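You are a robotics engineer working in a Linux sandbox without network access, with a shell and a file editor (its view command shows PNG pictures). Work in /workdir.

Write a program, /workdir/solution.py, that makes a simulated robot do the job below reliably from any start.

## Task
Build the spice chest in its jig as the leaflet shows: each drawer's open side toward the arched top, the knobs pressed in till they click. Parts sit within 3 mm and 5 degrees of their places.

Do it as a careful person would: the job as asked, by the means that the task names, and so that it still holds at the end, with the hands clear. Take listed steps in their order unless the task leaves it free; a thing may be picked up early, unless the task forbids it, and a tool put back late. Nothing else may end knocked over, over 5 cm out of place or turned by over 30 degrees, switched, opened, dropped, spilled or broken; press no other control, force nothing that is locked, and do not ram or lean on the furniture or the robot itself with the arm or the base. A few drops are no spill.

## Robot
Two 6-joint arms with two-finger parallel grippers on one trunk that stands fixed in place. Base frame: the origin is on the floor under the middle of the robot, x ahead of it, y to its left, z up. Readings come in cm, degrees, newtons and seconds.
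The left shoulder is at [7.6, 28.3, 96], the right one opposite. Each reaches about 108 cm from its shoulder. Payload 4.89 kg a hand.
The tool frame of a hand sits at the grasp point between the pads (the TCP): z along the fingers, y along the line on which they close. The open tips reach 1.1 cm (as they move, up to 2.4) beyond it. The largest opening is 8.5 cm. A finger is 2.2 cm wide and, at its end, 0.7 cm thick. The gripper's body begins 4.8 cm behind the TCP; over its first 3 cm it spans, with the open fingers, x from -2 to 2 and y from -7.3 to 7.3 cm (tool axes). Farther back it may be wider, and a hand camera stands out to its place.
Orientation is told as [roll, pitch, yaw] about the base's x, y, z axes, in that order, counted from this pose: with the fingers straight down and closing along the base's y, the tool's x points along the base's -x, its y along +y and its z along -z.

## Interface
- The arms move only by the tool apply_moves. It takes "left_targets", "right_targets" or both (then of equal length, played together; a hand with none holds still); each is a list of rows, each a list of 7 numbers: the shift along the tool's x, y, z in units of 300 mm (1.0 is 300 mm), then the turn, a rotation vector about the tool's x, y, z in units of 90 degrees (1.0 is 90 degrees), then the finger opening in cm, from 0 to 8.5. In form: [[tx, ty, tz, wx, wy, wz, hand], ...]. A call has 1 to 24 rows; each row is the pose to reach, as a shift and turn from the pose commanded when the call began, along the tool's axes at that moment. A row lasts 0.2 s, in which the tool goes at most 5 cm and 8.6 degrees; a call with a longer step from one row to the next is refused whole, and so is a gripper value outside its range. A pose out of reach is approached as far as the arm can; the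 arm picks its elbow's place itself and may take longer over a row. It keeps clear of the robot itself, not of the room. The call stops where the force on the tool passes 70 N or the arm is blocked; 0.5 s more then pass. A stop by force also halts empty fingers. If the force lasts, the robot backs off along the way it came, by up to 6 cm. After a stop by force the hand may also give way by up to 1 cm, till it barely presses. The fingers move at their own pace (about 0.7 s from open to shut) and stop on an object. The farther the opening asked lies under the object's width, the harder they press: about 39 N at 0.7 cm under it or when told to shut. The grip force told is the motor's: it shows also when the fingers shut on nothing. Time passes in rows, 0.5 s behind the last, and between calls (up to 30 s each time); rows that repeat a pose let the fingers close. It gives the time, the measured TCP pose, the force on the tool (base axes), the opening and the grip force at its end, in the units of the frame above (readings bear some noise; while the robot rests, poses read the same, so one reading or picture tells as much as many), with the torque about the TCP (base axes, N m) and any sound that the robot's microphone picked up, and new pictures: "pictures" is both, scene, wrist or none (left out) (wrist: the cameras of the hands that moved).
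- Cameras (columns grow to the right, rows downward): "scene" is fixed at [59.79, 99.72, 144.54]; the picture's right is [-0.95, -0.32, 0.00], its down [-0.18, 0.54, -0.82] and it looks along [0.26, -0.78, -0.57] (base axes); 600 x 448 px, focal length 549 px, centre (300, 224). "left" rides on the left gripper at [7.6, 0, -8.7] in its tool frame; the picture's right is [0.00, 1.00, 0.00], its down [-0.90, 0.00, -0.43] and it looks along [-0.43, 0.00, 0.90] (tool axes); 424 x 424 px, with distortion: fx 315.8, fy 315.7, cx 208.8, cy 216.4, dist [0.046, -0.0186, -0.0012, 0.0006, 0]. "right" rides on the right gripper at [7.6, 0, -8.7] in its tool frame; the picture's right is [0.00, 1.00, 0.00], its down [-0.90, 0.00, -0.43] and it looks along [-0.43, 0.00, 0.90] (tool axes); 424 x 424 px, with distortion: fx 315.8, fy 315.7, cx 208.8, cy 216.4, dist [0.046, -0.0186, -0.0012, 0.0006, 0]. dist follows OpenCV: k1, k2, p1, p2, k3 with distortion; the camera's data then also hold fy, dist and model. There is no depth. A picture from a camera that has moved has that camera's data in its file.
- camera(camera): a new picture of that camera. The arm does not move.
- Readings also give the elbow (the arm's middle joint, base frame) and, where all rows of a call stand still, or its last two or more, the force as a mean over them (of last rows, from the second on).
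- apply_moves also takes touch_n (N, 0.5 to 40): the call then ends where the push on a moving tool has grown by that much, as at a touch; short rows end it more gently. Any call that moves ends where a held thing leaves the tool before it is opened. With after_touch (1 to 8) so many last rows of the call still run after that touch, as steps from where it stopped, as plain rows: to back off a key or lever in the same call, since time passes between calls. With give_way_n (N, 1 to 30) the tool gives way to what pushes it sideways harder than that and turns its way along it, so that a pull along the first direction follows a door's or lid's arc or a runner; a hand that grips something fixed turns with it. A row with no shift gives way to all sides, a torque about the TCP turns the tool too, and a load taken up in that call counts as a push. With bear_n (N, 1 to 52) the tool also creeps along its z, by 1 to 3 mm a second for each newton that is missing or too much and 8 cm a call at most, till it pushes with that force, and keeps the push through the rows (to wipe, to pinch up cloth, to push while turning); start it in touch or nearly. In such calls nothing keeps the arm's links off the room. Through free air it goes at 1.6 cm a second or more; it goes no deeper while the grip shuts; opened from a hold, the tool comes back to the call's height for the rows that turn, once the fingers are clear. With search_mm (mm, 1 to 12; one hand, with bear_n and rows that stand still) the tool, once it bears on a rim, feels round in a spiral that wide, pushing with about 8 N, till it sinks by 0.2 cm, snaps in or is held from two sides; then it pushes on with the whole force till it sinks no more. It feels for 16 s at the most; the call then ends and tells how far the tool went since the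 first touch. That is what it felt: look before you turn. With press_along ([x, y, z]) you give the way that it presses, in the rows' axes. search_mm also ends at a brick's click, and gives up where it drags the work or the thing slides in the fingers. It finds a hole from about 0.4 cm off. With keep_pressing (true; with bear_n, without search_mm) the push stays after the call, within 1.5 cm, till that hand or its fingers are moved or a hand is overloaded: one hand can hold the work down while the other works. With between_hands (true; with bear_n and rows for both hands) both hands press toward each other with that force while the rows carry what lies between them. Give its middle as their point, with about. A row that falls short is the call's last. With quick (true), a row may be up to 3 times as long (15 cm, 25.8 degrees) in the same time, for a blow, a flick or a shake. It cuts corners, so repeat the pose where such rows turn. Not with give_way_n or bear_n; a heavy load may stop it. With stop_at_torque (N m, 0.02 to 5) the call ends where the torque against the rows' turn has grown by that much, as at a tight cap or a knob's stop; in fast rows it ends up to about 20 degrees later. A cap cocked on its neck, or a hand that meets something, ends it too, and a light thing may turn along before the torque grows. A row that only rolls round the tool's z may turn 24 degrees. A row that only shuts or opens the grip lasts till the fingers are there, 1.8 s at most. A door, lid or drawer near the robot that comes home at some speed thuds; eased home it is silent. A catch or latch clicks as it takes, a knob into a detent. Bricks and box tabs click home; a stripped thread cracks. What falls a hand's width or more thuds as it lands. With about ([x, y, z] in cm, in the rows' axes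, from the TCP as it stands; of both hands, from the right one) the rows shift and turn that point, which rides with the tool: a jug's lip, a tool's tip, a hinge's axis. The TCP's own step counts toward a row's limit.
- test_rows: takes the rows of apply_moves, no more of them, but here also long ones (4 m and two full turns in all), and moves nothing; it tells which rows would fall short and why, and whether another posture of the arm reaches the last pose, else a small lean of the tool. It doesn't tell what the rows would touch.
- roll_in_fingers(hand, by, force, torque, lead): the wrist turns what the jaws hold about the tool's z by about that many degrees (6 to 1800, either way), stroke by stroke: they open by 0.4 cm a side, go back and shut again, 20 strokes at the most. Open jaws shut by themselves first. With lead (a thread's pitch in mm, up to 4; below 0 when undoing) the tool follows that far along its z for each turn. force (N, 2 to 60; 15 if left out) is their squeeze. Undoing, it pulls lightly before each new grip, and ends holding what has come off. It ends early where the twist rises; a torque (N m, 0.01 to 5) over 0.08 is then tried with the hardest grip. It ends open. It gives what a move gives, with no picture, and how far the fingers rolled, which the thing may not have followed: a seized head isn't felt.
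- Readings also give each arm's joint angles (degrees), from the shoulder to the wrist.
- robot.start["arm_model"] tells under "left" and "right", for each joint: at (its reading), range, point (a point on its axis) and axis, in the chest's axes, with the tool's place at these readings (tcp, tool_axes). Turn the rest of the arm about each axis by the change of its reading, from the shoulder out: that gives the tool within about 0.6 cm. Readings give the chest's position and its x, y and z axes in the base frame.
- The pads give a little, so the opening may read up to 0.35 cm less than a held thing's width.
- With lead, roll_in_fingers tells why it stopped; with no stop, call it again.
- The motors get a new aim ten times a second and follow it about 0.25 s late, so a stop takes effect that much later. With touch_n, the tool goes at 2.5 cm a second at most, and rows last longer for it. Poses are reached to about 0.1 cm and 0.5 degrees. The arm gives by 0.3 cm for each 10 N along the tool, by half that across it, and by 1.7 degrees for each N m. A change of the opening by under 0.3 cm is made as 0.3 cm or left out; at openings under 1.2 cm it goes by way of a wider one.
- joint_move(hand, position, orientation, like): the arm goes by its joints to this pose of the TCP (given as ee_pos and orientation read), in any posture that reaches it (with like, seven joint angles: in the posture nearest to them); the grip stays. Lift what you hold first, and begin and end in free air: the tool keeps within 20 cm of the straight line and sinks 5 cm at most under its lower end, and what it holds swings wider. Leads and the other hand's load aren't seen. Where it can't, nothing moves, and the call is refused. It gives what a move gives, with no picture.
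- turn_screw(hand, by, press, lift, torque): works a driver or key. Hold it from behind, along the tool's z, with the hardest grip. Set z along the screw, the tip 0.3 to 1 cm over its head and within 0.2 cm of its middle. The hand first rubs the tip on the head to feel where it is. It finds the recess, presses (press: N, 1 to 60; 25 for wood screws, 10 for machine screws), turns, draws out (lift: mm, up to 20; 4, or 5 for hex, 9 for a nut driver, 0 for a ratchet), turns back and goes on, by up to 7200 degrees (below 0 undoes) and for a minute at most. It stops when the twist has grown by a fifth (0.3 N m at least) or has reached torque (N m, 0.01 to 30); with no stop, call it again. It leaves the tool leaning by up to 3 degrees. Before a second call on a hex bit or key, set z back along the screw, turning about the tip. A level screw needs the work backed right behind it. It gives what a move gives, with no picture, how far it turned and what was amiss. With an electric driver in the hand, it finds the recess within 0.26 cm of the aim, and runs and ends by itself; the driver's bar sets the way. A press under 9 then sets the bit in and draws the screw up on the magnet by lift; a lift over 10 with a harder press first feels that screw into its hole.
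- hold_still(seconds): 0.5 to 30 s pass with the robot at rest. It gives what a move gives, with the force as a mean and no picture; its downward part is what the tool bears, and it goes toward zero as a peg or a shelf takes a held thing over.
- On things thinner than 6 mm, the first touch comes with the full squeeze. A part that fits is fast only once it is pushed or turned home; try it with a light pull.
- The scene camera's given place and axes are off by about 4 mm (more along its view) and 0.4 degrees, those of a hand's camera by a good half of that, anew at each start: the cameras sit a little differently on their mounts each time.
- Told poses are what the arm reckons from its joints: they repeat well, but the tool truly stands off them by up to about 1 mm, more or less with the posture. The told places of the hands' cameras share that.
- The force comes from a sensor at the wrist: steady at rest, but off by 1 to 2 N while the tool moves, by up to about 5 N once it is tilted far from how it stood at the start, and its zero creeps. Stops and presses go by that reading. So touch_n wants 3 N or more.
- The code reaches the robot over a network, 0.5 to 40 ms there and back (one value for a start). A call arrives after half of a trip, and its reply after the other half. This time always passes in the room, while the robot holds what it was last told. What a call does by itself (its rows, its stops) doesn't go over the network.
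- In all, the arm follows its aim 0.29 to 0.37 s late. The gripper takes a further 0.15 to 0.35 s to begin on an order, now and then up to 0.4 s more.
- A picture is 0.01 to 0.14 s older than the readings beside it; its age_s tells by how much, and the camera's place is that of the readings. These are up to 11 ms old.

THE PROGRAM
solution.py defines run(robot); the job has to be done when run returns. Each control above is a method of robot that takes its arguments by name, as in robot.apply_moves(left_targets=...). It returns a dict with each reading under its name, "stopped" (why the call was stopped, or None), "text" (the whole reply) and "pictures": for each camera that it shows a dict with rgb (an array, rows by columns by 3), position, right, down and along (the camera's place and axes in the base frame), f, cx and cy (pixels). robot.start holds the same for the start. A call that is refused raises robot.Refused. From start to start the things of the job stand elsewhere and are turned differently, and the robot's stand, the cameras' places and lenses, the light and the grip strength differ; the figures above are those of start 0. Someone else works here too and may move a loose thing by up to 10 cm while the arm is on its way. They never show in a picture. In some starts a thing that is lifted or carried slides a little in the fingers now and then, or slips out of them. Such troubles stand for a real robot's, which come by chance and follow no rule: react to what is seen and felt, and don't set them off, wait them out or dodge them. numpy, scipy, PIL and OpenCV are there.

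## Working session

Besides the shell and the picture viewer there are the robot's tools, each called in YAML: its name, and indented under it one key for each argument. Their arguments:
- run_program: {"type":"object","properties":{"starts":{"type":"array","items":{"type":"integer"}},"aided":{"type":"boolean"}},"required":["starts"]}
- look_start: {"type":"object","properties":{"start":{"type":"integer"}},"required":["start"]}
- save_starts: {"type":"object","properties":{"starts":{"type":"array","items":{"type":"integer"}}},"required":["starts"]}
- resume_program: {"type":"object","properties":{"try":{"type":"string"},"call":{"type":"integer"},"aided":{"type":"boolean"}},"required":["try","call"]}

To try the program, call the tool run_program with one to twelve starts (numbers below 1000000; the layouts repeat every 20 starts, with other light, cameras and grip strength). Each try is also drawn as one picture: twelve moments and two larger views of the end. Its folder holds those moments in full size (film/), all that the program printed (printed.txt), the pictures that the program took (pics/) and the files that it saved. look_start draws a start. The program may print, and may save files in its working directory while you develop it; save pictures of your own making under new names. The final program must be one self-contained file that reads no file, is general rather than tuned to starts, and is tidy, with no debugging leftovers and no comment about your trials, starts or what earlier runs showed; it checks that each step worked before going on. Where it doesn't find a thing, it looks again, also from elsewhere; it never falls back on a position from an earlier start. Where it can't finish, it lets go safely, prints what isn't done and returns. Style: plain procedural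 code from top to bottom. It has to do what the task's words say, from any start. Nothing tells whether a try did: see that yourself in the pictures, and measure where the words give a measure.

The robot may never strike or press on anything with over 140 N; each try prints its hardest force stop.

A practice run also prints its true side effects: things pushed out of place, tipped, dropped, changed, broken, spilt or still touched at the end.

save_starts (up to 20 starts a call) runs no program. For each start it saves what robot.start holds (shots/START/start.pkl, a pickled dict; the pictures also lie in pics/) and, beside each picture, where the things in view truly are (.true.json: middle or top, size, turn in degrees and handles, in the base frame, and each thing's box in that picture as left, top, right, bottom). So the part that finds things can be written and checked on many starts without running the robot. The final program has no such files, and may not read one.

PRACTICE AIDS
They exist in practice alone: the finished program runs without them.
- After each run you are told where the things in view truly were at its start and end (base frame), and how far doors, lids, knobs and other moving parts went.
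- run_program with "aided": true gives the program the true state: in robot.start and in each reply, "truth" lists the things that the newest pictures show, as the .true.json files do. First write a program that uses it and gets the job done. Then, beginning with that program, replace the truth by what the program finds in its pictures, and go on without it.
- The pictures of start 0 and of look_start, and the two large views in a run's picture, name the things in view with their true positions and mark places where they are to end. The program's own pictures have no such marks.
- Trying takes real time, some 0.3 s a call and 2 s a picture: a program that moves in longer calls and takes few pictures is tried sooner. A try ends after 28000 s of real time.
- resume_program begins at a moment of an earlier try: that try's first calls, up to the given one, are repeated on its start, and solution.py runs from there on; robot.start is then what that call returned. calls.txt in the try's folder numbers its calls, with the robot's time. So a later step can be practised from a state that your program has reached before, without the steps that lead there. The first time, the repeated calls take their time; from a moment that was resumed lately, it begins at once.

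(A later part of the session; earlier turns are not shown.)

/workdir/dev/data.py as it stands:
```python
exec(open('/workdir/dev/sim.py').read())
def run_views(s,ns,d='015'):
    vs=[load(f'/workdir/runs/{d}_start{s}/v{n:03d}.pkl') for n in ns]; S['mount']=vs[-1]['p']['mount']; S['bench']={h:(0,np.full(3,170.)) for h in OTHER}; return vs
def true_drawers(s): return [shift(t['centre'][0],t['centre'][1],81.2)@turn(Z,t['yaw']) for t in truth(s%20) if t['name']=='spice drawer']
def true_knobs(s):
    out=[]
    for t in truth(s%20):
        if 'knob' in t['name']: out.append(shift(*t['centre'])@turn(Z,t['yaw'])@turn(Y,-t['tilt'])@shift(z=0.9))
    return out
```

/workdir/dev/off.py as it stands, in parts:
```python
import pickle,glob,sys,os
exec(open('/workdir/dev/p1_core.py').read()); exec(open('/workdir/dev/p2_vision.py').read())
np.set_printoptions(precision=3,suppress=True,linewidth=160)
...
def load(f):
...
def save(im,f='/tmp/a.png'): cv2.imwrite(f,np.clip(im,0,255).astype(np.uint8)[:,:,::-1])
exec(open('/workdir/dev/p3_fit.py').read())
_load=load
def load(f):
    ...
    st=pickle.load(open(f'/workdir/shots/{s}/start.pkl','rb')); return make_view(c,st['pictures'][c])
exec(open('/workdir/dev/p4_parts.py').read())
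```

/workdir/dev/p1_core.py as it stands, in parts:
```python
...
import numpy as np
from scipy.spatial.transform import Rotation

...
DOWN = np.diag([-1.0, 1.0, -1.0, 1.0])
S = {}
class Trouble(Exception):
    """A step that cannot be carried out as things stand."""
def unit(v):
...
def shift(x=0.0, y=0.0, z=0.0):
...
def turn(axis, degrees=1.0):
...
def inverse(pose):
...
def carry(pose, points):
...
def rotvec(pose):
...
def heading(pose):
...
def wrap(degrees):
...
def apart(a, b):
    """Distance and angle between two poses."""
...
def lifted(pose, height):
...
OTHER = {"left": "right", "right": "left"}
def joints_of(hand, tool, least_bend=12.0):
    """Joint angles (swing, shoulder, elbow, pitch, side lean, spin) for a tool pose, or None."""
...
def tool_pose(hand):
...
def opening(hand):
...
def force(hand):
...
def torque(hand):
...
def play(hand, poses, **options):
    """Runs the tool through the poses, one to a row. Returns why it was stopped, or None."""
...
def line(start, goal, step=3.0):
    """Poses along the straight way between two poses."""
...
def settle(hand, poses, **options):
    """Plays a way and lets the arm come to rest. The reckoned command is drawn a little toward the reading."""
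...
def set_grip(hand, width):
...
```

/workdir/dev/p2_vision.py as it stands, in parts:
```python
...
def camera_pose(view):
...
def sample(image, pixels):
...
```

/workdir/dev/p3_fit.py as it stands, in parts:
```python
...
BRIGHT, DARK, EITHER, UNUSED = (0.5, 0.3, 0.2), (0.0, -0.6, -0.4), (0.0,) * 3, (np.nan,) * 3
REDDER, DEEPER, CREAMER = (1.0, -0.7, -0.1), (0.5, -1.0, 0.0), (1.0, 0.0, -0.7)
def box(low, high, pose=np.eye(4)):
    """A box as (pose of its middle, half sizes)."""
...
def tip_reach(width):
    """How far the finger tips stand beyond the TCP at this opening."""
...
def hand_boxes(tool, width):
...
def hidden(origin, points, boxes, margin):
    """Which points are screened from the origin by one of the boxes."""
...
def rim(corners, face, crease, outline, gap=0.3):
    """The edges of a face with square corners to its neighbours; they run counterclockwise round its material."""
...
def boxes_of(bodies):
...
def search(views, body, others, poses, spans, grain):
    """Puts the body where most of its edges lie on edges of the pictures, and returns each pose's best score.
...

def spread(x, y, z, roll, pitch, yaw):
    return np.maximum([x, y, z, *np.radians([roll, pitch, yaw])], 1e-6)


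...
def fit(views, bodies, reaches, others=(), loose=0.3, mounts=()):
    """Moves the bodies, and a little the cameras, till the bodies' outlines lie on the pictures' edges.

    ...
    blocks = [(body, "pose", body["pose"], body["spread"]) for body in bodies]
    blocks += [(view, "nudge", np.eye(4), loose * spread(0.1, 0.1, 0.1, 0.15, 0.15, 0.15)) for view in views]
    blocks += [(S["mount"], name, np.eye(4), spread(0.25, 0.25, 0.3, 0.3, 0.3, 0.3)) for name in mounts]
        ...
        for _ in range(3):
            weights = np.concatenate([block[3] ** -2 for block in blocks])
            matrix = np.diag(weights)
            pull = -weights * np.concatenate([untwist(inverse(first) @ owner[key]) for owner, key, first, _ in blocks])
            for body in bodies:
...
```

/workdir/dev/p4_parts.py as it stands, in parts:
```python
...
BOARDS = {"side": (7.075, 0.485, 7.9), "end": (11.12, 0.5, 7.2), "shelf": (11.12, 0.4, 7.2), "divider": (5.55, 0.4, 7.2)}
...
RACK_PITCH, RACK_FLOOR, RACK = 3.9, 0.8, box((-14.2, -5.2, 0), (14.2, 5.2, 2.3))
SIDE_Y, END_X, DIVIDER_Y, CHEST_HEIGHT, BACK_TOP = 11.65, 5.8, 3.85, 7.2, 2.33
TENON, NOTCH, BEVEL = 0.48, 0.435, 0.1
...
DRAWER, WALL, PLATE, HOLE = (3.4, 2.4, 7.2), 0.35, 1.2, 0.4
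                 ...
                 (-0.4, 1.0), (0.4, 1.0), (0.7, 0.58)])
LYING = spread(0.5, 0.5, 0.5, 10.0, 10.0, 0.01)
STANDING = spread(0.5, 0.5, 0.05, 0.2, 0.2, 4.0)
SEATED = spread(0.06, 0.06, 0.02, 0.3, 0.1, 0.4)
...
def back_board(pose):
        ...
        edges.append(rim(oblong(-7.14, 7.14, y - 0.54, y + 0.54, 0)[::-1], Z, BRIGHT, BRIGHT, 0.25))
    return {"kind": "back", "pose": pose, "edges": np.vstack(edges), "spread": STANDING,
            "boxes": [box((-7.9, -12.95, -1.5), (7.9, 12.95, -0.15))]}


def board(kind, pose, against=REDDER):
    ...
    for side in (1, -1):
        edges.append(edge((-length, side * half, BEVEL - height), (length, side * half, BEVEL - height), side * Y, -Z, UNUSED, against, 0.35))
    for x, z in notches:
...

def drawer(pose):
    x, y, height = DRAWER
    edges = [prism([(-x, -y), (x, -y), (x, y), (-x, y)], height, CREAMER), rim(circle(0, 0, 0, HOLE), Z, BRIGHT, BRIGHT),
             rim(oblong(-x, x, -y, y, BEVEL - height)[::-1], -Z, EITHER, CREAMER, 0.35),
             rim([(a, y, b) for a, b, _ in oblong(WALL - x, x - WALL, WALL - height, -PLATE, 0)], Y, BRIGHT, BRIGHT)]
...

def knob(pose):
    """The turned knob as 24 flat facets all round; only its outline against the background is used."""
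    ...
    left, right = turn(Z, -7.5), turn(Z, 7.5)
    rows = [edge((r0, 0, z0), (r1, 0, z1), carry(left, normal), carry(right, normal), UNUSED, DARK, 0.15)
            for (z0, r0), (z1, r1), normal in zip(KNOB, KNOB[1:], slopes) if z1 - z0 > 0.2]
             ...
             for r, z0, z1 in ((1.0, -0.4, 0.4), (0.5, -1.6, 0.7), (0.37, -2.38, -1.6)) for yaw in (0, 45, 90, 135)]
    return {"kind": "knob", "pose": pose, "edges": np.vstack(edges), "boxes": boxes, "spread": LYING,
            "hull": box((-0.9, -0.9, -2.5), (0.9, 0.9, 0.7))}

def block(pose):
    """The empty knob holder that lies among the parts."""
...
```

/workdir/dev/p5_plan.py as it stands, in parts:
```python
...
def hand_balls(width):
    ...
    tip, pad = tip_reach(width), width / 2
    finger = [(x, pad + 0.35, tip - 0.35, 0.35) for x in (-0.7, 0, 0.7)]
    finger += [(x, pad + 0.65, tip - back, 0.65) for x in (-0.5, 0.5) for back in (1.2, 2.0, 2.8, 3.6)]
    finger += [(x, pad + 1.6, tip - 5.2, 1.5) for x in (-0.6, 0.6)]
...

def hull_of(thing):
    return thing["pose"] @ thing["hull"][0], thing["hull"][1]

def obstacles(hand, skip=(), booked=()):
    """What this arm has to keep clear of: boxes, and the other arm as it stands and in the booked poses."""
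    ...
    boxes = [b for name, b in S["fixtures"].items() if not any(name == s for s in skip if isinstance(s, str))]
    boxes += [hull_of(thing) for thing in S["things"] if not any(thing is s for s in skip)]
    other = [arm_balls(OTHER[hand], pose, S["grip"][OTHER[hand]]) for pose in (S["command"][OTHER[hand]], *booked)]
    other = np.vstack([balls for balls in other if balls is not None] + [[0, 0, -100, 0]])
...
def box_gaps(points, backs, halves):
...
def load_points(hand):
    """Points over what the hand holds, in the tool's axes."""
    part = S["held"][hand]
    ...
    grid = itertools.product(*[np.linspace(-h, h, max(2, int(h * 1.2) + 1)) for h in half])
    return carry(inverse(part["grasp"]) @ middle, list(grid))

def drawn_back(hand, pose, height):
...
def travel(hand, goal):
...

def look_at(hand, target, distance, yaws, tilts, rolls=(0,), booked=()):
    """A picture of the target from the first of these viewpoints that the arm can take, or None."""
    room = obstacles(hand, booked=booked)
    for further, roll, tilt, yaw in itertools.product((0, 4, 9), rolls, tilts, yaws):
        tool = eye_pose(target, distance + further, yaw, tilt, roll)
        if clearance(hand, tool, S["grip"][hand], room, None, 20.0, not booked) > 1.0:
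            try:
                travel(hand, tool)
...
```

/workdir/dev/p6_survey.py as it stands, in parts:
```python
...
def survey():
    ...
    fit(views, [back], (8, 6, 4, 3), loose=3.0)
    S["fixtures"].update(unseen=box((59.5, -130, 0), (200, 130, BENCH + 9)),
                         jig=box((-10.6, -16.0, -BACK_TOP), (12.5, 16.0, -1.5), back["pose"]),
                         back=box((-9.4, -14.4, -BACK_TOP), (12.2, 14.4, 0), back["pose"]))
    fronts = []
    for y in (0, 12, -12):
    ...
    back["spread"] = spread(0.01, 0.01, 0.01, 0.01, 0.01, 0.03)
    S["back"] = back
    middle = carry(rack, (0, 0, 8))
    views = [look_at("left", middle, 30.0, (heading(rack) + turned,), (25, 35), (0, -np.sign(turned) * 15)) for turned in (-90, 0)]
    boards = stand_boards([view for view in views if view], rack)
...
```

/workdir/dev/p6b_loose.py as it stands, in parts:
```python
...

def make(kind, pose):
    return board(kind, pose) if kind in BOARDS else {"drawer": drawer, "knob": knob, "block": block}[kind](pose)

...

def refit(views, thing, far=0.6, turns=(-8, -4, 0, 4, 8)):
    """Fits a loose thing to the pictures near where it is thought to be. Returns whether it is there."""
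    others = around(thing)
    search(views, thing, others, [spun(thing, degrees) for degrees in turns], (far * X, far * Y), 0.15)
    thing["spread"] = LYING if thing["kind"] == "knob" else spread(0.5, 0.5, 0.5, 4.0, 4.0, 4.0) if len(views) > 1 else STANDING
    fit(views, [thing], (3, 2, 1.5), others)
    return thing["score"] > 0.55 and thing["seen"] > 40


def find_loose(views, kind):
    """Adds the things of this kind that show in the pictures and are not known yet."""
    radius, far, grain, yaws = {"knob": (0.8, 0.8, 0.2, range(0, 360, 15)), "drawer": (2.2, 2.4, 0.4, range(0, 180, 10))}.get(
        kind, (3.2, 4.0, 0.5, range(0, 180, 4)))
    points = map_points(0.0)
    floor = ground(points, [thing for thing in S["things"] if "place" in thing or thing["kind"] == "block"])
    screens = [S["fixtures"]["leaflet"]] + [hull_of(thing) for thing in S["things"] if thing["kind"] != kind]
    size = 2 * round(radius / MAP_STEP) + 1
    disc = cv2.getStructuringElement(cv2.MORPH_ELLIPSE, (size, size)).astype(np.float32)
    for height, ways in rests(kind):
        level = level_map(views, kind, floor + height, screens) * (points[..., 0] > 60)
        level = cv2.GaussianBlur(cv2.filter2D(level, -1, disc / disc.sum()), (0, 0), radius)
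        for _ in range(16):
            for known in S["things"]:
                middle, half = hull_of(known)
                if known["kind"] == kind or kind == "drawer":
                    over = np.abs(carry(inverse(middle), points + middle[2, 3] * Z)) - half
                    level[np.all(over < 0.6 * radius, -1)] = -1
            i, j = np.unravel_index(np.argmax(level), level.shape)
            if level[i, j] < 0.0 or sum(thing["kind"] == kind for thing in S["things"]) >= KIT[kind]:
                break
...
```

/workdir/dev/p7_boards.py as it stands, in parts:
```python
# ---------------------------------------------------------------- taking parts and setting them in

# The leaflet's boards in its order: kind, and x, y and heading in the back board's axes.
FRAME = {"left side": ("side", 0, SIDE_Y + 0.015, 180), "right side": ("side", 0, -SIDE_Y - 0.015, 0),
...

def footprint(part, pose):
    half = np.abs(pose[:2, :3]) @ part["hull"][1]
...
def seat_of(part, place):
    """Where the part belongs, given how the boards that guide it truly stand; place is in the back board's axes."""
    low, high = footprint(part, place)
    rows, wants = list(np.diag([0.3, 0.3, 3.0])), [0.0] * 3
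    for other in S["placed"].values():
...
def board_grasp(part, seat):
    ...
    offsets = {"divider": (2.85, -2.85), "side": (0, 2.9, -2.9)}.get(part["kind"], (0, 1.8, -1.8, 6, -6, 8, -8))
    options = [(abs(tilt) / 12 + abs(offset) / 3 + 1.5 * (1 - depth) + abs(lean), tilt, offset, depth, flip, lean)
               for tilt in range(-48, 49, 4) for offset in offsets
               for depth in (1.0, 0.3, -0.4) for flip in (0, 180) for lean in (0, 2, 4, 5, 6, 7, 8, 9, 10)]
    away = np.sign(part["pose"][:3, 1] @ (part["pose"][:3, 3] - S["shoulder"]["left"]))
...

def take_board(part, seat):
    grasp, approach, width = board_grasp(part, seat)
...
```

View /tmp/a.png

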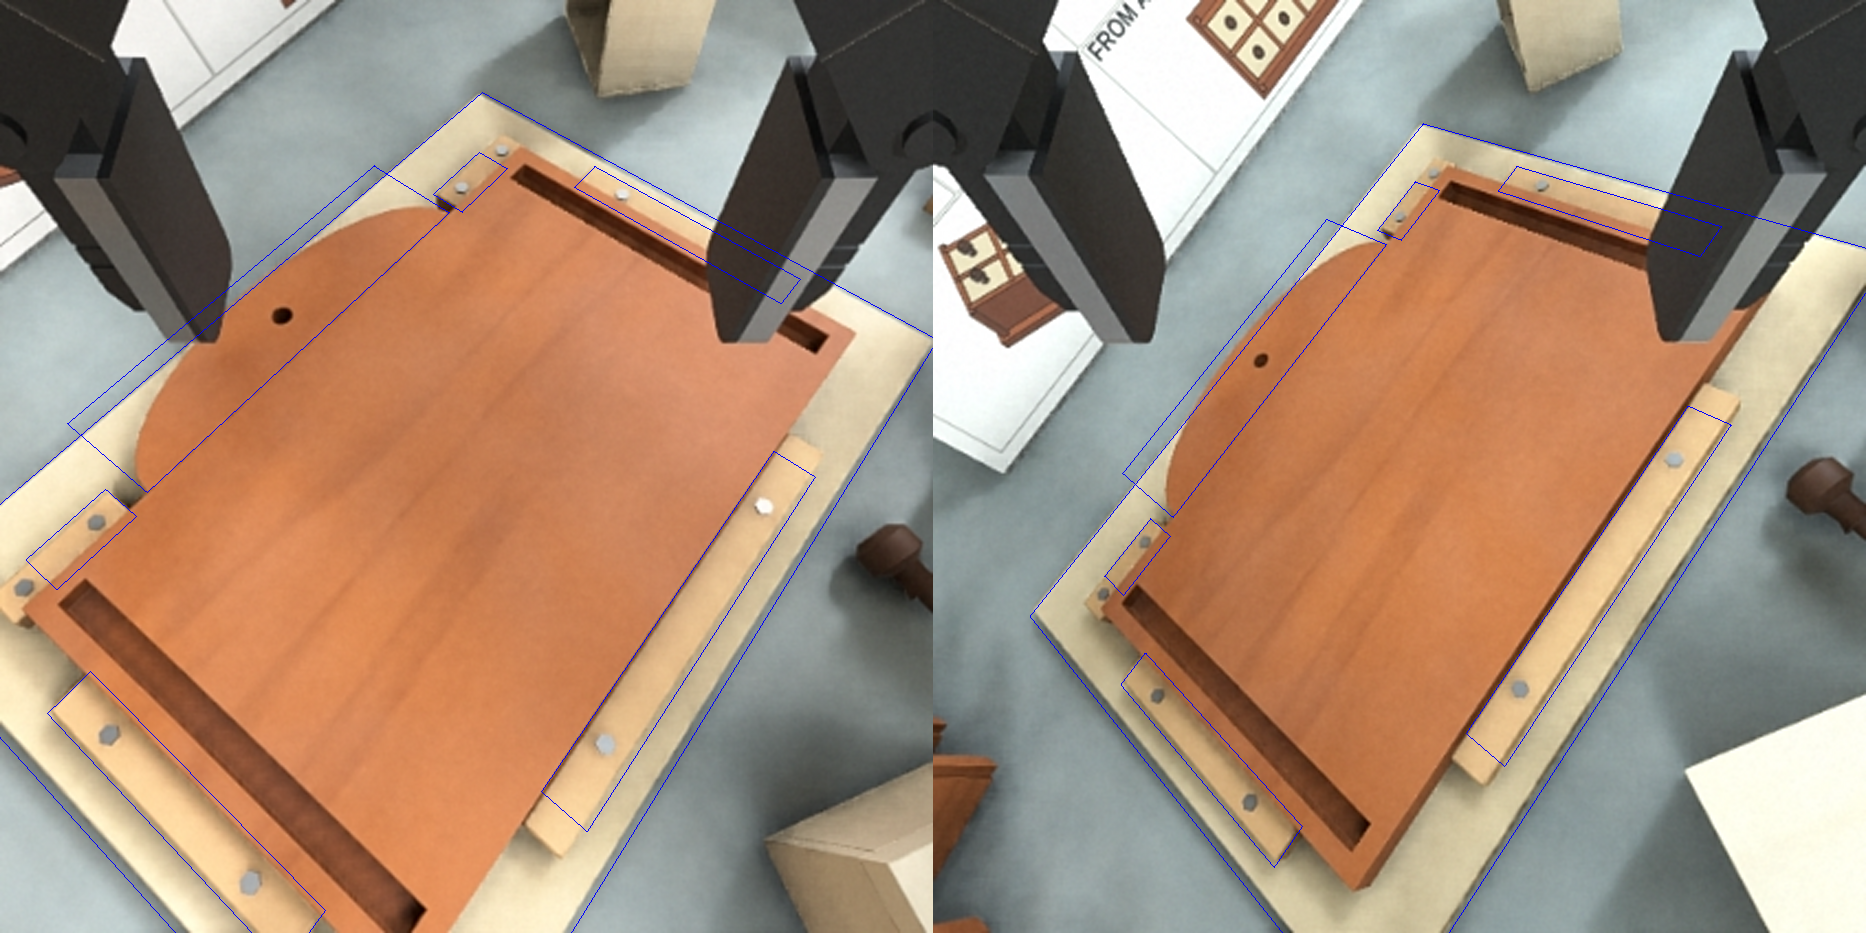

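```bash
cd /workdir/dev; python3 - <<'E'
s=open('p3_fit.py').read()
s=s.replace('''def spread(x, y, z, roll, pitch, yaw):
    return np.maximum([x, y, z, *np.radians([roll, pitch, yaw])], 1e-6)
''','''def spread(x, y, z, roll, pitch, yaw, axes=np.eye(4)):
    """Weights that let a pose stray by about so much along and about the given axes."""
    both = np.kron(np.eye(2), axes[:3, :3])
    return both @ np.diag(np.array([x, y, z, *np.radians([roll, pitch, yaw])]) ** -2.0) @ both.T
''')
s=s.replace("loose * spread(0.1, 0.1, 0.1, 0.15, 0.15, 0.15)","spread(0.1, 0.1, 0.1, 0.15, 0.15, 0.15) / loose ** 2")
s=s.replace('''            weights = np.concatenate([block[3] ** -2 for block in blocks])
            matrix = np.diag(weights)
            pull = -weights * np.concatenate''','''            matrix = block_diag(*[block[3] for block in blocks])
            pull = -matrix @ np.concatenate''')
open('p3_fit.py','w').write(s)
s=open('p1_core.py').read()
s=s.replace("from scipy.spatial","from scipy.linalg import block_diag\nfrom scipy.optimize import linear_sum_assignment\nfrom scipy.spatial")
open('p1_core.py','w').write(s)
s=open('p4_parts.py').read()
s=s.replace('''LYING = spread(0.5, 0.5, 0.5, 10.0, 10.0, 0.01)
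''','').replace('"spread": LYING','"spread": STANDING')
s=s.replace('''def drawer(pose):''','''def drawer(pose, against=CREAMER):''').replace("(x, y), (-x, y)], height, CREAMER), rim(circle","(x, y), (-x, y)], height, against), rim(circle").replace("-Z, EITHER, CREAMER, 0.35)","-Z, EITHER, against, 0.35)")
s=s.replace('''def knob(pose):''','''def knob(pose, against=DARK):''').replace("UNUSED, DARK","UNUSED, against")
s=s.replace('''def block(pose):''','''def block(pose, against=CREAMER):''').replace('''(x, y), (-x, y)], height, CREAMER),
''','''(x, y), (-x, y)], height, against),
''')
s=s.replace('''SIDE_Y, END_X,''','''JIG = {"plate": ((-10.6, -16.0, -2.4), (12.5, 16.0, -1.5)), "back": ((-7.9, -12.95, -1.5), (7.9, 12.95, 0)),
       "arch": ((7.9, -8.0, -1.5), (12.1, 8.0, 0)), "near fence": ((-9.4, -7.9, -1.5), (-7.9, 7.9, -0.7)),
       "side fences": ((-5.0, -14.5, -1.5), (5.0, 14.5, -0.7)), "far fences": ((7.9, -13.7, -1.5), (9.4, 13.7, -0.7))}
SIDE_Y, END_X,''')
open('p4_parts.py','w').write(s)

s=open('p5_plan.py').read()
s=s.replace('''    finger = [(x, pad + 0.35, tip - 0.35, 0.35) for x in (-0.7, 0, 0.7)]
''','''    finger = [(x, pad + 0.35, tip - 0.35, 0.35) for x in (-0.7, 0, 0.7)] + [(x, pad + 0.35, tip, 0) for x in (-1.1, 1.1)]
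''')
s=s.replace('''    boxes += [hull_of(thing) for thing in S["things"] if not any(thing is s for s in skip)]
''','''    boxes += [hull_of(thing, 0.0 if thing["kind"] in BOARDS or "place" in thing else 0.2)
              for thing in S["things"] if not any(thing is s for s in skip)]
''')
s=s.replace('''def hull_of(thing):
    return thing["pose"] @ thing["hull"][0], thing["hull"][1]''','''def hull_of(thing, margin=0.0):
    return thing["pose"] @ thing["hull"][0], thing["hull"][1] + margin''')
s=s.replace('''    """Points over what the hand holds, in the tool's axes."""''','''    """Points over what the hand holds, in the tool's axes, also as it would hang after sliding a little."""''')
s=s.replace('''    return carry(inverse(part["grasp"]) @ middle, list(grid))''','''    grid = np.array(list(grid))
    return carry(inverse(part["grasp"]) @ middle, np.vstack([grid, grid - 2.0 * part["pose"][2, :3]]))''')
s=s.replace('''def look_at(hand, target, distance, yaws, tilts, rolls=(0,), booked=()):
    """A picture of the target from the first of these viewpoints that the arm can take, or None."""
    room = obstacles(hand, booked=booked)
    for further, roll, tilt, yaw in itertools.product((0, 4, 9), rolls, tilts, yaws):
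        tool = eye_pose(target, distance + further, yaw, tilt, roll)
        if clearance(hand, tool, S["grip"][hand], room, None, 20.0, not booked) > 1.0:
            try:''','''def look_at(hand, target, distance, yaws, tilts, rolls=(0,), booked=(), screens=()):
    """A picture of the target from the first of these viewpoints that the arm can take, or None."""
    room = obstacles(hand, booked=booked)
    for further, roll, tilt, yaw in itertools.product((0, 4, 9), rolls, tilts, yaws):
        tool = eye_pose(target, distance + further, yaw, tilt, roll)
        if (clearance(hand, tool, 8.5, room, None, 20.0, not booked) > 1.0
                and not hidden((tool @ LENS)[:3, 3], np.array([target]), list(screens), 0.1)[0]):
            try:
                if S["grip"][hand] < 8.5:
                    set_grip(hand, 8.5)''')
open('p5_plan.py','w').write(s)

s=open('p6_survey.py').read()
s=s.replace('''    S["fixtures"].update(unseen=box((59.5, -130, 0), (200, 130, BENCH + 9)),
                         jig=box((-10.6, -16.0, -BACK_TOP), (12.5, 16.0, -1.5), back["pose"]),
                         back=box((-9.4, -14.4, -BACK_TOP), (12.2, 14.4, 0), back["pose"]))
''','''    S["fixtures"]["unseen"] = box((59.5, -130, 0), (200, 130, BENCH + 9))
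''')
s=s.replace('''    S["back"] = back
''','''    S["back"] = back
    S["fixtures"].update({name: box(low, high, back["pose"]) for name, (low, high) in JIG.items()})
''')
open('p6_survey.py','w').write(s)

s=open('p6b_loose.py').read()
s=s.replace('''def make(kind, pose):
    return board(kind, pose) if kind in BOARDS else {"drawer": drawer, "knob": knob, "block": block}[kind](pose)''','''def make(kind, pose, *against):
    return board(kind, pose, *against) if kind in BOARDS else {"drawer": drawer, "knob": knob, "block": block}[kind](pose, *against)''')
a=s.index('def refit('); b=s.index('def find_loose(')
s=s[:a]+'''def refit(views, thing, far=0.6, turns=(-8, -4, 0, 4, 8)):
    """Fits a loose thing to the pictures near where it is thought to lie. Returns whether it is there."""
    others, before = around(thing), thing["pose"]
    search(views, thing, others, [spun(thing, degrees) for degrees in turns], (far * X, far * Y), 0.15)
    height, tilt = (0.05, 0.3) if len(views) < 2 else (0.15, 1.0)
    tilt = 8.0 if thing["kind"] == "knob" else tilt
    thing["spread"] = spread(0.5, 0.5, height, tilt, tilt, 6.0, inverse(thing["pose"]))
    fit(views, [thing], (3, 2, 1.5), others, loose=0.1 * len(views))
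    if thing["score"] > 0.55 and thing["seen"] > 40:
        return True
    thing["pose"] = before
    return False


def open_side(views, thing):
    """Above 0 where a drawer's open side is seen to be where it is thought, below 0 where it is opposite."""
    votes = 0
    for view, side in itertools.product(views, (1, -1)):
        points = carry(thing["pose"], [[(x, side * DRAWER[1], z) for x in np.linspace(-2.4, 2.4, 9)] for z in (-0.7, -1.7)])
        seen, pixels = visible(view, points, boxes_of(around(thing)))
        if seen.all(0).sum() > 3 and unit(camera_pose(view)[:3, 3] - points[0, 4]) @ thing["pose"][:3, 1] * side > 0.27:
            plate, under = sample(view["rgb"], pixels[:, seen.all(0)])[..., 2] + 1.0
            votes += side if np.median(under / plate) < 0.83 else -side
    return votes


'''+s[b:]
s+='''

def update(views):
    """Brings what is known of the loose things up to date with these pictures."""
    for thing in loose():
        if thing["kind"] in KIT:
            seeing = [view for view in views if visible(view, hull_of(thing)[0][None, :3, 3], boxes_of(around(thing)))[0][0]]
            if seeing and not refit(seeing, thing) and thing["seen"] > 60:
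                dbg("gone", thing["kind"], thing["pose"][:3, 3], thing["score"], thing["seen"])  #DBG
                forget(thing)
    for kind in KIT:
        if missing(kind):
            find_loose(views, kind)
    for thing in loose("drawer"):
        votes = open_side(views, thing)
        thing["pose"] = thing["pose"] @ turn(Z, 180 * (votes < 0))
        thing["facing seen"] = thing.get("facing seen") or votes != 0


def missing(kind):
    return KIT[kind] - sum(thing["kind"] == kind for thing in S["things"])


def forget(thing):
    S["things"] = [other for other in S["things"] if other is not thing]


def look_over(kinds):
    """Looks over the bench from one place after another, till all things of these kinds are found."""
    views = []
    for hand, x, y, yaw in (("right", -10, -8, 30), ("right", 10, -20, 30), ("right", 12, -42, -10), ("right", -8, -42, -10),
                            ("left", -12, 8, -30), ("right", 20, -30, 0), ("left", -4, -25, -50), ("right", 0, -30, 60),
                            ("right", 4, -40, -50), ("left", 8, 5, -20), ("left", 0, 35, 0), ("right", 0, 0, 45)):
        view = look_at(hand, carry(S["back"]["pose"], (x, y, 0)), 42.0, (yaw,), (30, 40, 50) if len(views) < 4 else (15, 28, 40, 50))
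        views += [view] if view else []
        if len(views) >= 4:
            update(views[-4:])
            if not any(missing(kind) for kind in kinds):
                break


def inspect(hand, part):
    """Finds the part afresh in a close picture from its side, and returns it as found."""
    middle, kind = hull_of(part)[0][:3, 3], part["kind"]
    side = np.cross(Z, part["pose"][:3, 2]) if kind == "knob" else part["pose"][:3, 1]
    side, toward = np.degrees(np.arctan2(side[1], side[0])), bearing(hand, middle)
    yaws = sorted(toward + np.arange(-90, 91, 15), key=lambda yaw: abs(yaw - toward) / 90 - 2 * min(0.9, abs(np.cos(np.radians(yaw - side)))))
    views = []
    for first in (0, 4):
        view = look_at(hand, middle, 21.0, yaws[first:], (40, 30, 52), (0, 20, -20), screens=[hull_of(t) for t in S["things"] if t is not part])
        if view is None:
            break
        views.append(view)
        forget(part)
        known = list(S["things"])
        update(views)
        found = [thing for thing in loose(kind) if not any(thing is old for old in known)]
        if not found:
            break
        part = min(found, key=lambda thing: np.linalg.norm(hull_of(thing)[0][:3, 3] - middle))
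        if kind != "drawer" or part["facing seen"]:
            return part
    raise Trouble(f"the {kind} was not made out where it lay")
'''
s=s.replace('''or sum(thing["kind"] == kind for thing in S["things"]) >= KIT[kind]:''','''or not missing(kind):''')
open('p6b_loose.py','w').write(s)
E
cat > p7_holds.py <<'E'
# ---------------------------------------------------------------- choosing holds

DROP = 3.1


def holds(kind):
    """Ways to hold a drawer or a knob: how awkward it is, the tool's pose in the part's axes, the part's width."""
    ways = []
    for tilt, flip in itertools.product(np.arange(-180, 180, 7.5), (0, 180)):
        stance = turn(Y, tilt) @ turn(Z, flip) @ DOWN
        if kind == "drawer":
            middle = shift(z=-1.5 if abs(tilt) < 90 else 1.5 - DRAWER[2])
            ways += [(bother, middle @ turn(Z, yaw) @ stance @ shift(z=0.9 - tip_reach(width)), width)
                     for bother, yaw, width in ((0.0, 90, 2 * DRAWER[0]), (0.8, 0, 2 * DRAWER[1]))]
        elif tilt >= 0:
            ways += [(bother, stance @ shift(x, 0, z - tip_reach(2.0)), 2.0) for bother, x, z in ((0.0, 0, 0.85), (0.3, 0.48, 0.62), (0.3, -0.48, 0.62))]
    return ways


def same_poses(kind, pose):
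    """A knob looks the same however it is turned about its peg: the turns at which fingers can close on it level."""
    if kind != "knob":
        return [pose]
    if abs(pose[2, 2]) > 0.85:
        return [pose @ turn(Z, spin) for spin in range(0, 360, 15)]
    return [pose @ turn(Z, np.degrees(np.arctan2(pose[2, 1], pose[2, 0])))]


def strain(hand, tool):
    """How awkward a tool pose is for the arm."""
    joints = joints_of(hand, tool, 15.0) if tool[2, 2] < -0.45 and abs(tool[2, 1]) < 0.3 else None
    if joints is None:
        return np.inf
    return (np.degrees(np.arccos(min(1, -tool[2, 2]))) / 40) ** 2 + 3 * np.exp((10 - joints[2]) / 12) + (joints[4] / 55) ** 4 + (joints[5] / 150) ** 4


def open_width(width):
    return min(8.4, width + 1.4)


def usable(part, pose, rise=0.0, among=None):
    """The holds that an arm can take on the part in this pose, and that much higher, as {(hand, number): (cost, pose)}."""
    ways, poses, found = holds(part["kind"]), same_poses(part["kind"], pose), {}
    rooms = {hand: obstacles(hand, [part]) for hand in OTHER}
    for hand, number in itertools.product(OTHER, range(len(ways))) if among is None else among:
        bother, grasp, width = ways[number]
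        costs = [strain(hand, pose @ grasp) for pose in poses]
        for best in np.argsort(costs)[:8]:
            tool = poses[best] @ grasp
            if costs[best] < np.inf and joints_of(hand, lifted(tool, rise), 12.0) is not None and all(
                    clearance(hand, lifted(tool, z), w, rooms[hand], ignore_other=True) > 0.05
                    for z, w in ((0, open_width(width)), (0, width), (3, open_width(width)))):
                found[hand, number] = costs[best] + bother / 2, poses[best]
                break
    return found


def seat_holds(part, place, among=None):
    """The holds with which the part can be set into its place and let go there."""
    low, rise = (DROP, CHEST_HEIGHT - DROP + 1.0) if part["kind"] == "drawer" else (0.3, 2.0)
    return {key: (cost, lifted(pose, -low)) for key, (cost, pose) in usable(part, lifted(seat_of(part, place), low), rise, among).items()}


def best_of(first, second):
    """The cost and the key of the cheapest hold that is in both collections."""
    return min([(first[key][0] + second[key][0], key) for key in first if key in second], default=(np.inf, None))


def pairing(parts, places):
    """Shares the places out so that few parts need a second hold. Returns (cost, part, place), the easiest first."""
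    picks = [usable(part, part["pose"]) for part in parts]
    seats = [seat_holds(parts[0], place, set().union(*picks)) for place in places]
    costs = np.array([[min(best_of(pick, seat)[0], 20.0) if pick else 50.0 for seat in seats] for pick in picks])
    dbg("pairing", costs.round(0).tolist())  #DBG
    return sorted([(costs[i, j], parts[i], places[j]) for i, j in zip(*linear_sum_assignment(costs))], key=lambda entry: entry[0])


def free_spots(part):
    """Places on the bench with room all round, the nearest to the jig's front corner first."""
    spots = carry(S["back"]["pose"], [(x, y, -BACK_TOP) for x in np.arange(-18, 16, 3.0) for y in np.arange(-51, 40, 3.0)])
    backs, halves, _ = obstacles("left", [part, "bench"])
    spots = spots[box_gaps(spots + 0.5 * Z, backs, halves) > np.linalg.norm(part["hull"][1][:2]) + 3.5]
    chosen = []
    for spot in spots[np.argsort(np.linalg.norm(spots - carry(S["back"]["pose"], (-8, -20, 0)), axis=1))]:
        if all(np.linalg.norm(spot - other) > 7 for other in chosen):
            chosen.append(spot)
    return chosen[:16]


def resting_place(part, picks, seats):
    """Where to put the part down with one of the picks, so that one of the seat's holds can take it from there."""
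    ways = holds(part["kind"])
    picks, seats = ({key: among[key] for key in sorted(among, key=lambda key: among[key][0])[:24]} for among in (picks, seats))
    for rest in [way for _, group in rests(part["kind"]) for way in group if way[2, 2] > -0.5 and (part["kind"] != "knob" or way[2, 2] < 0.5)]:
        options = []
        for order, spot in enumerate(free_spots(part)):
            for yaw in range(0, 360, 15):
                pose = same_poses(part["kind"], shift(*spot) @ turn(Z, yaw) @ rest)[0]
                costs = [min([among[hand, n][0] + strain(hand, pose @ ways[n][1]) for hand, n in among], default=0.0) for among in (picks, seats)]
                options.append((sum(costs) + 0.05 * order, pose))
        for cost, pose in sorted(options, key=lambda option: option[0])[:60]:
            if cost < np.inf:
                key = best_of(picks, usable(part, lifted(pose, 0.05), 4.0, picks))[1]
                if key and (not seats or usable(part, pose, 4.0, seats)):
                    return key, pose
    if seats:
        return resting_place(part, picks, {})
    raise Trouble(f"the {part['kind']} cannot be taken as it lies")
E
python3 - <<'E'
s=open('/workdir/dev/p7_boards.py').read()
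a=s.index('def footprint('); b=s.index('def take_board(')
head=s[s.index("# The leaflet's boards"):s.index('IN_HAND')]
body=s[a:b].replace('for depth in (1.0, 0.3, -0.4)','for depth in (1.5, 1.0, 0.3, -0.4)').replace('1.5 * (1 - depth)','1.2 * (1.5 - depth)')
body=body.replace('''    low, high = footprint(part, place)
''','''    if part["kind"] == "knob":
        holes = [other["pose"][:3, 3] for other in S["placed"].values() if other["kind"] == "drawer"]
        hole = min(holes, key=lambda hole: np.linalg.norm(hole - (S["back"]["pose"] @ place)[:3, 3]))
        return shift(*hole) @ shift(z=KNOB_RISE) @ turn(Z, heading(place))
    low, high = footprint(part, place)
''')
new='''# ---------------------------------------------------------------- taking parts and setting them in

'''+head+'''CELLS = [(x, y) for x in (2.85, -2.85) for y in (7.7, 0.0, -7.7)]
KNOB_RISE = 1.6


'''+body+'''def check_held(hand):
    part = S["held"][hand]
    if abs(opening(hand) - part["width"]) > 0.45:
        S["held"][hand] = None
        raise Trouble(f"the {part['kind']} is not in the fingers")


def take(hand, part, grasp, width, approach=None, wide=None):
    """Looks at the part once more from just above, closes on it and lifts it."""
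    approach, kind = grasp if approach is None else approach, part["kind"]
    set_grip(hand, wide or open_width(width))
    travel(hand, drawn_back(hand, part["pose"] @ approach, 3.5 if kind == "knob" else 6.5))
    before = part["pose"]  #DBG
    there = refit([look(hand)], part, 0.45, (-2, 0, 2))
    dbg("before pick", kind, hand, part["score"], part["seen"], (part["pose"] - before)[:3, 3], rotvec(part["pose"] @ inverse(before)))  #DBG
    if not there:
        raise Trouble(f"the {kind} is not where it was")
    if kind == "knob":
        part["pose"] = min(same_poses(kind, part["pose"]), key=lambda pose: apart(pose @ grasp, S["command"][hand])[1])
    tool = part["pose"] @ approach
    near = lifted(tool, 2.0 if kind == "knob" else 4.2)
    if settle(hand, line(S["command"][hand], near, 1.0) + line(near, tool, 0.45), touch_n=7.0):
        dbg("met", S["reading"]["stopped"], force(hand), (tool_pose(hand) - tool)[:3, 3])  #DBG
        raise Trouble("the fingers met something on their way down")
    set_grip(hand, 0.0)
    dbg("gripped", opening(hand), force(hand), torque(hand), (tool_pose(hand) - tool)[:3, 3])  #DBG
    part.update(grasp=grasp, width=width - 0.1)
    S["held"][hand] = part
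    check_held(hand)
    out = tool @ shift(*((2.0 if kind in BOARDS else 3.0) * (grasp[2, :3] if kind in BOARDS else tool[2, :3])))
    stopped = settle(hand, line(tool, out, 0.5) + line(out, drawn_back(hand, out, 4.0 if kind == "knob" else 8.5), 1.5), touch_n=15.0)
    dbg("lifted", stopped, opening(hand), force(hand))  #DBG
    check_held(hand)


def let_go(hand):
    part = S["held"][hand]
    set_grip(hand, open_width(part["width"]))
    S["held"][hand] = None
    settle(hand, line(S["command"][hand], drawn_back(hand, S["command"][hand], 5.5), 1.2))


def put_down(hand, pose):
    """Sets the held part down on the bench till it touches."""
    tool = pose @ S["held"][hand]["grasp"]
    travel(hand, lifted(tool, 4.0))
    check_held(hand)
    stopped = play(hand, line(lifted(tool, 4.0), lifted(tool, 0.5), 0.45) + [lifted(tool, z) for z in (0.3, 0.15, 0.05, 0, 0, 0)], touch_n=4.0)
    dbg("put down", stopped is not None, (tool_pose(hand) - tool)[:3, 3], force(hand))  #DBG
    let_go(hand)


def measure_held(hand, views, widely=False):
    """Fits the held part and the chest to the same pictures, and learns how the part sits in the fingers."""
    part, tool = S["held"][hand], tool_pose(hand)
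    closing = part["grasp"][:3, 1]
    square = np.round(closing) if part["kind"] != "knob" else unit(closing * (1, 1, 0))
    part["grasp"] = turn(np.degrees(np.cross(closing, square))) @ part["grasp"]
    part["pose"] = tool @ inverse(part["grasp"])
    before = part["pose"]  #DBG
    chest = [S["back"], *S["placed"].values()]
    far, swing, grain = {"knob": (0.6, 5.0, 0.1), "drawer": (1.5, 2.5, 0.15)}.get(part["kind"], (1.8, 1.2, 0.15))
    sags, swings = ((0, 1, 2, 3), range(-6, 7)) if widely else ((0,), (-1, 0, 1))
    pivot = tool @ shift(z=1.0)
    poses = [lifted(pivot @ turn(Y, k * swing) @ inverse(pivot) @ part["pose"], -sag * far / 1.8) for k in swings for sag in sags]
    level = unit(np.cross(tool[:3, 1], Z))
    search(views, part, chest, poses, (level * (far if widely else 0.3), Z * (far / 3.6 if widely else 0.3)), grain)
    part["spread"] = spread(0.3, 0.15, 0.3, 0.15, 3 * swing, 0.2, part["grasp"])
    fit(views, [part, *chest], (3, 2.5, 2, 1.5))
    part["grasp"] = inverse(part["pose"]) @ tool
    step = inverse(before) @ part["pose"]  #DBG
    dbg("held", part["score"], part["seen"], step[:3, 3], rotvec(step), [round(b["score"], 1) for b in chest])  #DBG
    if part["score"] < 0.4:
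        raise Trouble(f"the {part['kind']} in the fingers was not made out")


def watch(hand, part, seat, entry):
    """Brings the other hand's camera to where it sees the held part meet its place."""
    watcher, kind = OTHER[hand], part["kind"]
    booked = [lifted(seat, z) @ part["grasp"] for z in (DROP if kind == "drawer" else 0, entry + 1)]
    target = carry(lifted(seat, entry + 0.4) @ part["hull"][0], (0, 0, -part["hull"][1][2]))
    side = -1 if watcher == "left" else 1
    best = {"knob": 50, "drawer": 40}.get(kind, 65 if abs(seat[0, 0]) > 0.7 else 15)
    yaws = side * np.array(sorted(range(-20, 101, 10), key=lambda yaw: abs(yaw - best)))
    screens = hand_boxes(booked[1], part["width"])
    for some in (yaws[:5], yaws):
        view = look_at(watcher, target, 21.0 if kind == "knob" else 28.0, some, (58, 50, 42) if kind == "knob" else (50, 42, 58), booked=booked, screens=screens)
        if view:
            return [view]
    return []


def set_in(hand, place, entry, lowest=0.0):
    """Lowers the held part into its place, whose guides begin that far above the seat, down to the lowest height."""
    part = S["held"][hand]
    seat = seat_of(part, place)
    part.update(make(part["kind"], part["pose"], {"drawer": BRIGHT, "knob": DARK}.get(part["kind"], EITHER)))
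    travel(hand, drawn_back(hand, lifted(seat, entry) @ part["grasp"], 3.0 if part["kind"] == "knob" else 4.2))
    check_held(hand)
    watched = watch(hand, part, seat, entry)
    measure_held(hand, [look(hand)] + watched, widely=True)
    for attempt, (dx, dy) in enumerate([(0, 0), (0, 0), (0.06, 0), (-0.06, 0), (0, 0.06), (0, -0.06)]):
        hover = lifted(seat_of(part, place), entry + 0.7) @ part["grasp"]
        settle(hand, line(S["command"][hand], lifted(hover, 0.6), 1.0) + [lifted(hover, 0.3), hover], touch_n=6.0)
        check_held(hand)
        free, free_torque = force(hand), torque(hand)
        measure_held(hand, [look(hand)] + [look(OTHER[hand]) for _ in watched])
        seat = seat_of(part, place)
        miss = inverse(lifted(seat, entry + 0.7)) @ part["pose"]  #DBG
        dbg("aim off", miss[:3, 3], rotvec(miss), "seat", (inverse(S["back"]["pose"]) @ seat)[:3, 3])  #DBG
        tool = seat @ shift(dx, dy) @ part["grasp"]
        way = [lifted(tool, entry + z) for z in (0.5, 0.3, 0.15, 0, -0.1, -0.2, -0.3, -0.4, -0.5, -0.5, -0.5, -0.5)]
        stopped = play(hand, way, touch_n=12.0)
        push, twisting = force(hand) - free, (torque(hand) - free_torque) @ tool[:3, 1]
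        miss = inverse(lifted(seat, entry - 0.5)) @ part["pose"]  #DBG
        dbg("probe", attempt, stopped, push, twisting, miss[:3, 3], rotvec(miss), S["reading"].get("sound"))  #DBG
        check_held(hand)
        if not stopped and push[2] < 2.2 and abs(twisting) < 0.2:
            way = line(way[-1], lifted(tool, lowest + 0.2), 0.35) + [lifted(tool, lowest + z) for z in (0.1, 0, 0, 0, 0)]
            stopped = play(hand, way, touch_n=8.0)
            dbg("down", stopped is not None, (inverse(seat) @ part["pose"])[:3, 3], force(hand) - free, torque(hand) - free_torque, S["reading"].get("sound"))  #DBG
            return watched
        settle(hand, line(S["command"][hand], lifted(tool, entry + 1.2), 0.5))
    raise Trouble(f"the {part['kind']} does not go in")


def press(point, newtons):
    """Presses straight down on a point with shut fingers; returns the height at which they rest under the load."""
    options = []
    for hand, tilt, turned, flip in itertools.product(OTHER, range(0, 46, 5), (0, -20, 20), (0, 180)):
        stance = shift(*point) @ turn(Z, bearing(hand, point) + turned) @ turn(Y, -tilt) @ turn(Z, flip) @ DOWN
        tool = stance @ shift(1.1 * np.sign(np.round(stance[2, 0], 3)), 0, -tip_reach(0.0))
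        options.append((strain(hand, tool) + tilt / 15 + apart(tool, S["command"][hand])[0] / 30 + apart(tool, S["command"][hand])[1] / 200, hand, tool))
    _, hand, tool = min(options, key=lambda option: option[0])
    set_grip(hand, 0.0)
    travel(hand, lifted(tool, 1.5))
    free = force(hand)
    way = [lifted(tool, z) for z in (1.1, 0.7, 0.4, 0.2, *np.arange(0, -1.9, -0.1))]
    stopped = play(hand, way, touch_n=newtons)
    dbg("press", hand, rotvec(tool @ inverse(DOWN)), stopped is not None, (tool_pose(hand) - tool)[:3, 3], force(hand) - free, S["reading"].get("sound"))  #DBG
    dbg(S["reading"]["text"][:900], list(S["reading"]))  #DBG
    settle(hand, line(S["command"][hand], drawn_back(hand, tool, 3.0), 1.0))


def record(hand, name, place, watched):
    """Lets go, and measures where the part has come to stand. Returns how far that is over its place."""
    part = S["held"][hand]
    let_go(hand)
    part["place"] = place
    views = [look(hand)] + [look(OTHER[hand]) for _ in watched]
    chest = [S["back"], *S["placed"].values()]
    seat = seat_of(part, place)
    if part["kind"] == "drawer":
        search(views, part, chest, [lifted(seat, z) for z in np.arange(0, DROP + 0.3, 0.15)], (0.15 * X,), 0.15)
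    part["spread"] = spread(0.1, 0.1, 0.2, 0.5, 0.5, 0.5)
    fit(views, [part, *chest], (4, 3, 2, 1.5))
    part["spread"] = SEATED
    S["placed"][name] = part
    miss = inverse(S["back"]["pose"] @ place) @ part["pose"]  #DBG
    dbg("PLACED", name, part["score"], part["seen"], miss[:3, 3], rotvec(miss))  #DBG
    return part["pose"][2, 3] - seat[2, 3]


# ---------------------------------------------------------------- the leaflet's steps

def place_board(name):
    kind, x, y, yaw = FRAME[name]
    places = [shift(x, y, CHEST_HEIGHT) @ turn(Z, yaw + flip) for flip in ((0,) if kind in ("side", "end") else (0, 180))]
    part, place = min(itertools.product(loose(kind), places), key=lambda pair: abs(wrap(heading(S["back"]["pose"] @ pair[1]) - heading(pair[0]["pose"]))))
    grasp, approach, wide = board_grasp(part, seat_of(part, place))
    take("left", part, grasp, 2 * BOARDS[kind][1], approach, wide)
    record("left", name, place, set_in("left", place, 0.7 if kind == "side" else CHEST_HEIGHT))


def fetch(kind, places):
    """Takes up a loose part in a hold that suits one of the places, putting it down on the way if it has to."""
    if not loose(kind):
        look_over([kind])
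    if not loose(kind):
        raise Trouble(f"no {kind} is to be seen")
    _, part, place = pairing(loose(kind), places)[0]
    ways = holds(kind)
    for _ in range(4):
        part = inspect(min(OTHER, key=lambda hand: np.linalg.norm(part["pose"][:3, 3] - S["shoulder"][hand])), part)
        place = next((place for _, other, place in pairing(loose(kind), places) if other is part), place)
        picks, seats = usable(part, part["pose"]), seat_holds(part, place)
        key, rest = best_of(picks, seats)[1], None
        if key is None:
            key, rest = resting_place(part, picks, seats)
        hand, (_, grasp, width) = key[0], ways[key[1]]
        part["pose"] = picks[key][1]
        dbg("plan", kind, hand, part["pose"][:3, 3], "tilt", np.degrees(np.arccos(-(part["pose"] @ grasp)[2, 2])), np.degrees(np.arccos(-grasp[2, 2])), "camera up", grasp[2, 0], width, "via", None if rest is None else rest[:3, 3], place[:2, 3])  #DBG
        take(hand, part, grasp, width)
        if rest is None:
            return hand, place if kind == "drawer" else place @ turn(Z, heading(seats[key][1]) - heading(place))
        put_down(hand, rest)
    raise Trouble(f"the {kind} does not come to lie so that it can be set in")


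def place_drawer():
    places = [shift(x, y, CHEST_HEIGHT) @ turn(Z, -90) for x, y in CELLS if ("drawer", x, y) not in S["placed"]]
    hand, place = fetch("drawer", places)
    proud = record(hand, ("drawer", *place[:2, 3]), place, set_in(hand, place, CHEST_HEIGHT, DROP))


def place_knob():
    places = [shift(x, y, CHEST_HEIGHT + KNOB_RISE) for x, y in CELLS if ("knob", x, y) not in S["placed"]]
    hand, place = fetch("knob", places)
    part = S["held"][hand]
    proud = record(hand, ("knob", *place[:2, 3]), place, set_in(hand, place, 0.9, 0.2))
    press(carry(part["pose"], (0, 0, 0.7)), 32.0)
'''
open('/workdir/dev/p8_steps.py','w').write(new)
E
rm p7_boards.py
cat > /tmp/t.py <<'E'
exec(open('/workdir/dev/data.py').read())
def dbg(*a): pass
jy=pickle.load(open('/workdir/dev/jy.pkl','rb')); jy[9]=6.0
for s in range(int(sys.argv[1]),20,2):
    world(s,jy[s]); t=time.time(); B=S['back']['pose']
    S['fixtures'].pop('jig'); S['fixtures'].update({n:box(lo,hi,B) for n,(lo,hi) in JIG.items()})
    S['things']=[x for x in S['things'] if x['kind']=='drawer']+[knob(p) for p in true_knobs(s)]+[block(B@shift(-15,-28,-0.23))]
    for n,(k,x,y,yaw) in FRAME.items():
        pl=shift(x,y,CHEST_HEIGHT)@turn(Z,yaw); b=board(k,B@pl); b['place']=pl; S['things'].append(b); S['placed'][n]=b
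    out=''
    for kind in ('drawer','knob'):
        while loose(kind):
            places=[shift(x,y,CHEST_HEIGHT+1.6*(kind=='knob'))@turn(Z,-90*(kind=='drawer')) for x,y in CELLS if (kind,x,y) not in S['placed']]
            c,part,place=pairing(loose(kind),places)[0]
            picks,seats=usable(part,part['pose']),seat_holds(part,place); key=best_of(picks,seats)[1]
            if key is None:
                try:
                    key,rest=resting_place(part,picks,seats); part['pose']=rest; key2=best_of(usable(part,rest),seats)[1]
                    out+=' %sS%s%s'%(kind[0],key[0][0],key2[0][0] if key2 else '?')
                except Trouble: out+=' FAIL(%s %d %d)'%(part['pose'][:2,3],len(picks),len(seats))
            else: out+=' %s%s%.0f'%(kind[0],key[0][0],c)
            part['pose']=seat_of(part,place); part['place']=place; S['placed'][(kind,*place[:2,3])]=part
    print(s,out,'%.0fs'%(time.time()-t),flush=True)
E
export OMP_NUM_THREADS=1; (python3 /tmp/t.py 0 > /tmp/o0 2>&1 & python3 /tmp/t.py 1 > /tmp/o1 2>&1; wait); cat /tmp/o0 /tmp/o1
```

```text
0  dl0 dl1 dr1 dl1 dr2 dr2 kl3 kSrl FAIL([105.093  -7.71 ] 0 86) 6s
2  dr0 dr1 dr1 dr1 dr1 dr8 kr3 kSrr FAIL([ 70.693 -19.05 ] 0 96) 6s
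4  dr0 dr1 dr1 dr2 dr2 dr3 kl2 kSrl FAIL([ 85.022 -12.579] 0 96) 5s
6  dl0 dr1 dr1 dr1 dr2 dSrl kr3 kSrl kSrr 5s
8  dr1 dl1 dr1 dr2 dr2 dSrl kl3 kr3 FAIL([ 71.69  -19.308] 0 84) 5s
10  dl0 dr0 dl1 dr1 dr2 dl2 kl3 kr3 kSrl 7s
12  dr1 dr1 dr1 dl1 dl1 dr5 kr3 kSrl kSrl 9s
14  dr0 dr0 dr1 dr1 dr3 FAIL([104.5 -21.7] 0 56) kr0 kr4 FAIL([ 76.441 -30.889] 0 98) 10s
16  dl0 dl0 dr1 dr1 dr1 dr3 kr4 FAIL([ 65.3 -26.6] 0 96) FAIL([ 63.463 -30.439] 0 96) 8s
18  dr0 dr1 dr2 dl2 dSrl dSrl kl3 kr4 FAIL([65.52  -9.546] 0 84) 5s
1  dr1 dl1 dr1 dr1 dr2 dr3 kr3 kSrl kr4 4s
3  dr1 dr1 dr1 dr1 dr2 FAIL([108.7 -25.9] 0 58) kr0 kSrr kSrr 9s
5  dr0 dr1 dr1 dr1 dr2 dSrl kl0 kr3 FAIL([ 71.379 -14.51 ] 0 90) 6s
7  dl1 dr1 dr1 dr1 dr1 dSrl kr3 kr3 FAIL([ 67.907 -29.451] 0 90) 5s
9  dl0 dr0 dr0 dr1 dr1 dr3 kl2 kSrr FAIL([ 74.598 -25.791] 0 90) 5s
11  dr0 dr0 dr0 dr1 dr1 dr2 kr3 kSrr FAIL([ 66.829 -26.828] 0 98) 6s
13  dr1 dr1 dr2 dr2 dr2 dr3 kl0 kl3 kr4 5s
15  dl0 dr0 dr1 dr1 dl1 dr2 kl0 kr3 FAIL([ 93.143 -10.381] 0 90) 7s
17  dr0 dr0 dr0 dr1 dr1 dr6 kr3 kSrr kSrr 6s
19  dr1 dr1 dl1 dr2 dr2 dr3 kl2 kl3 kl3 6s
```

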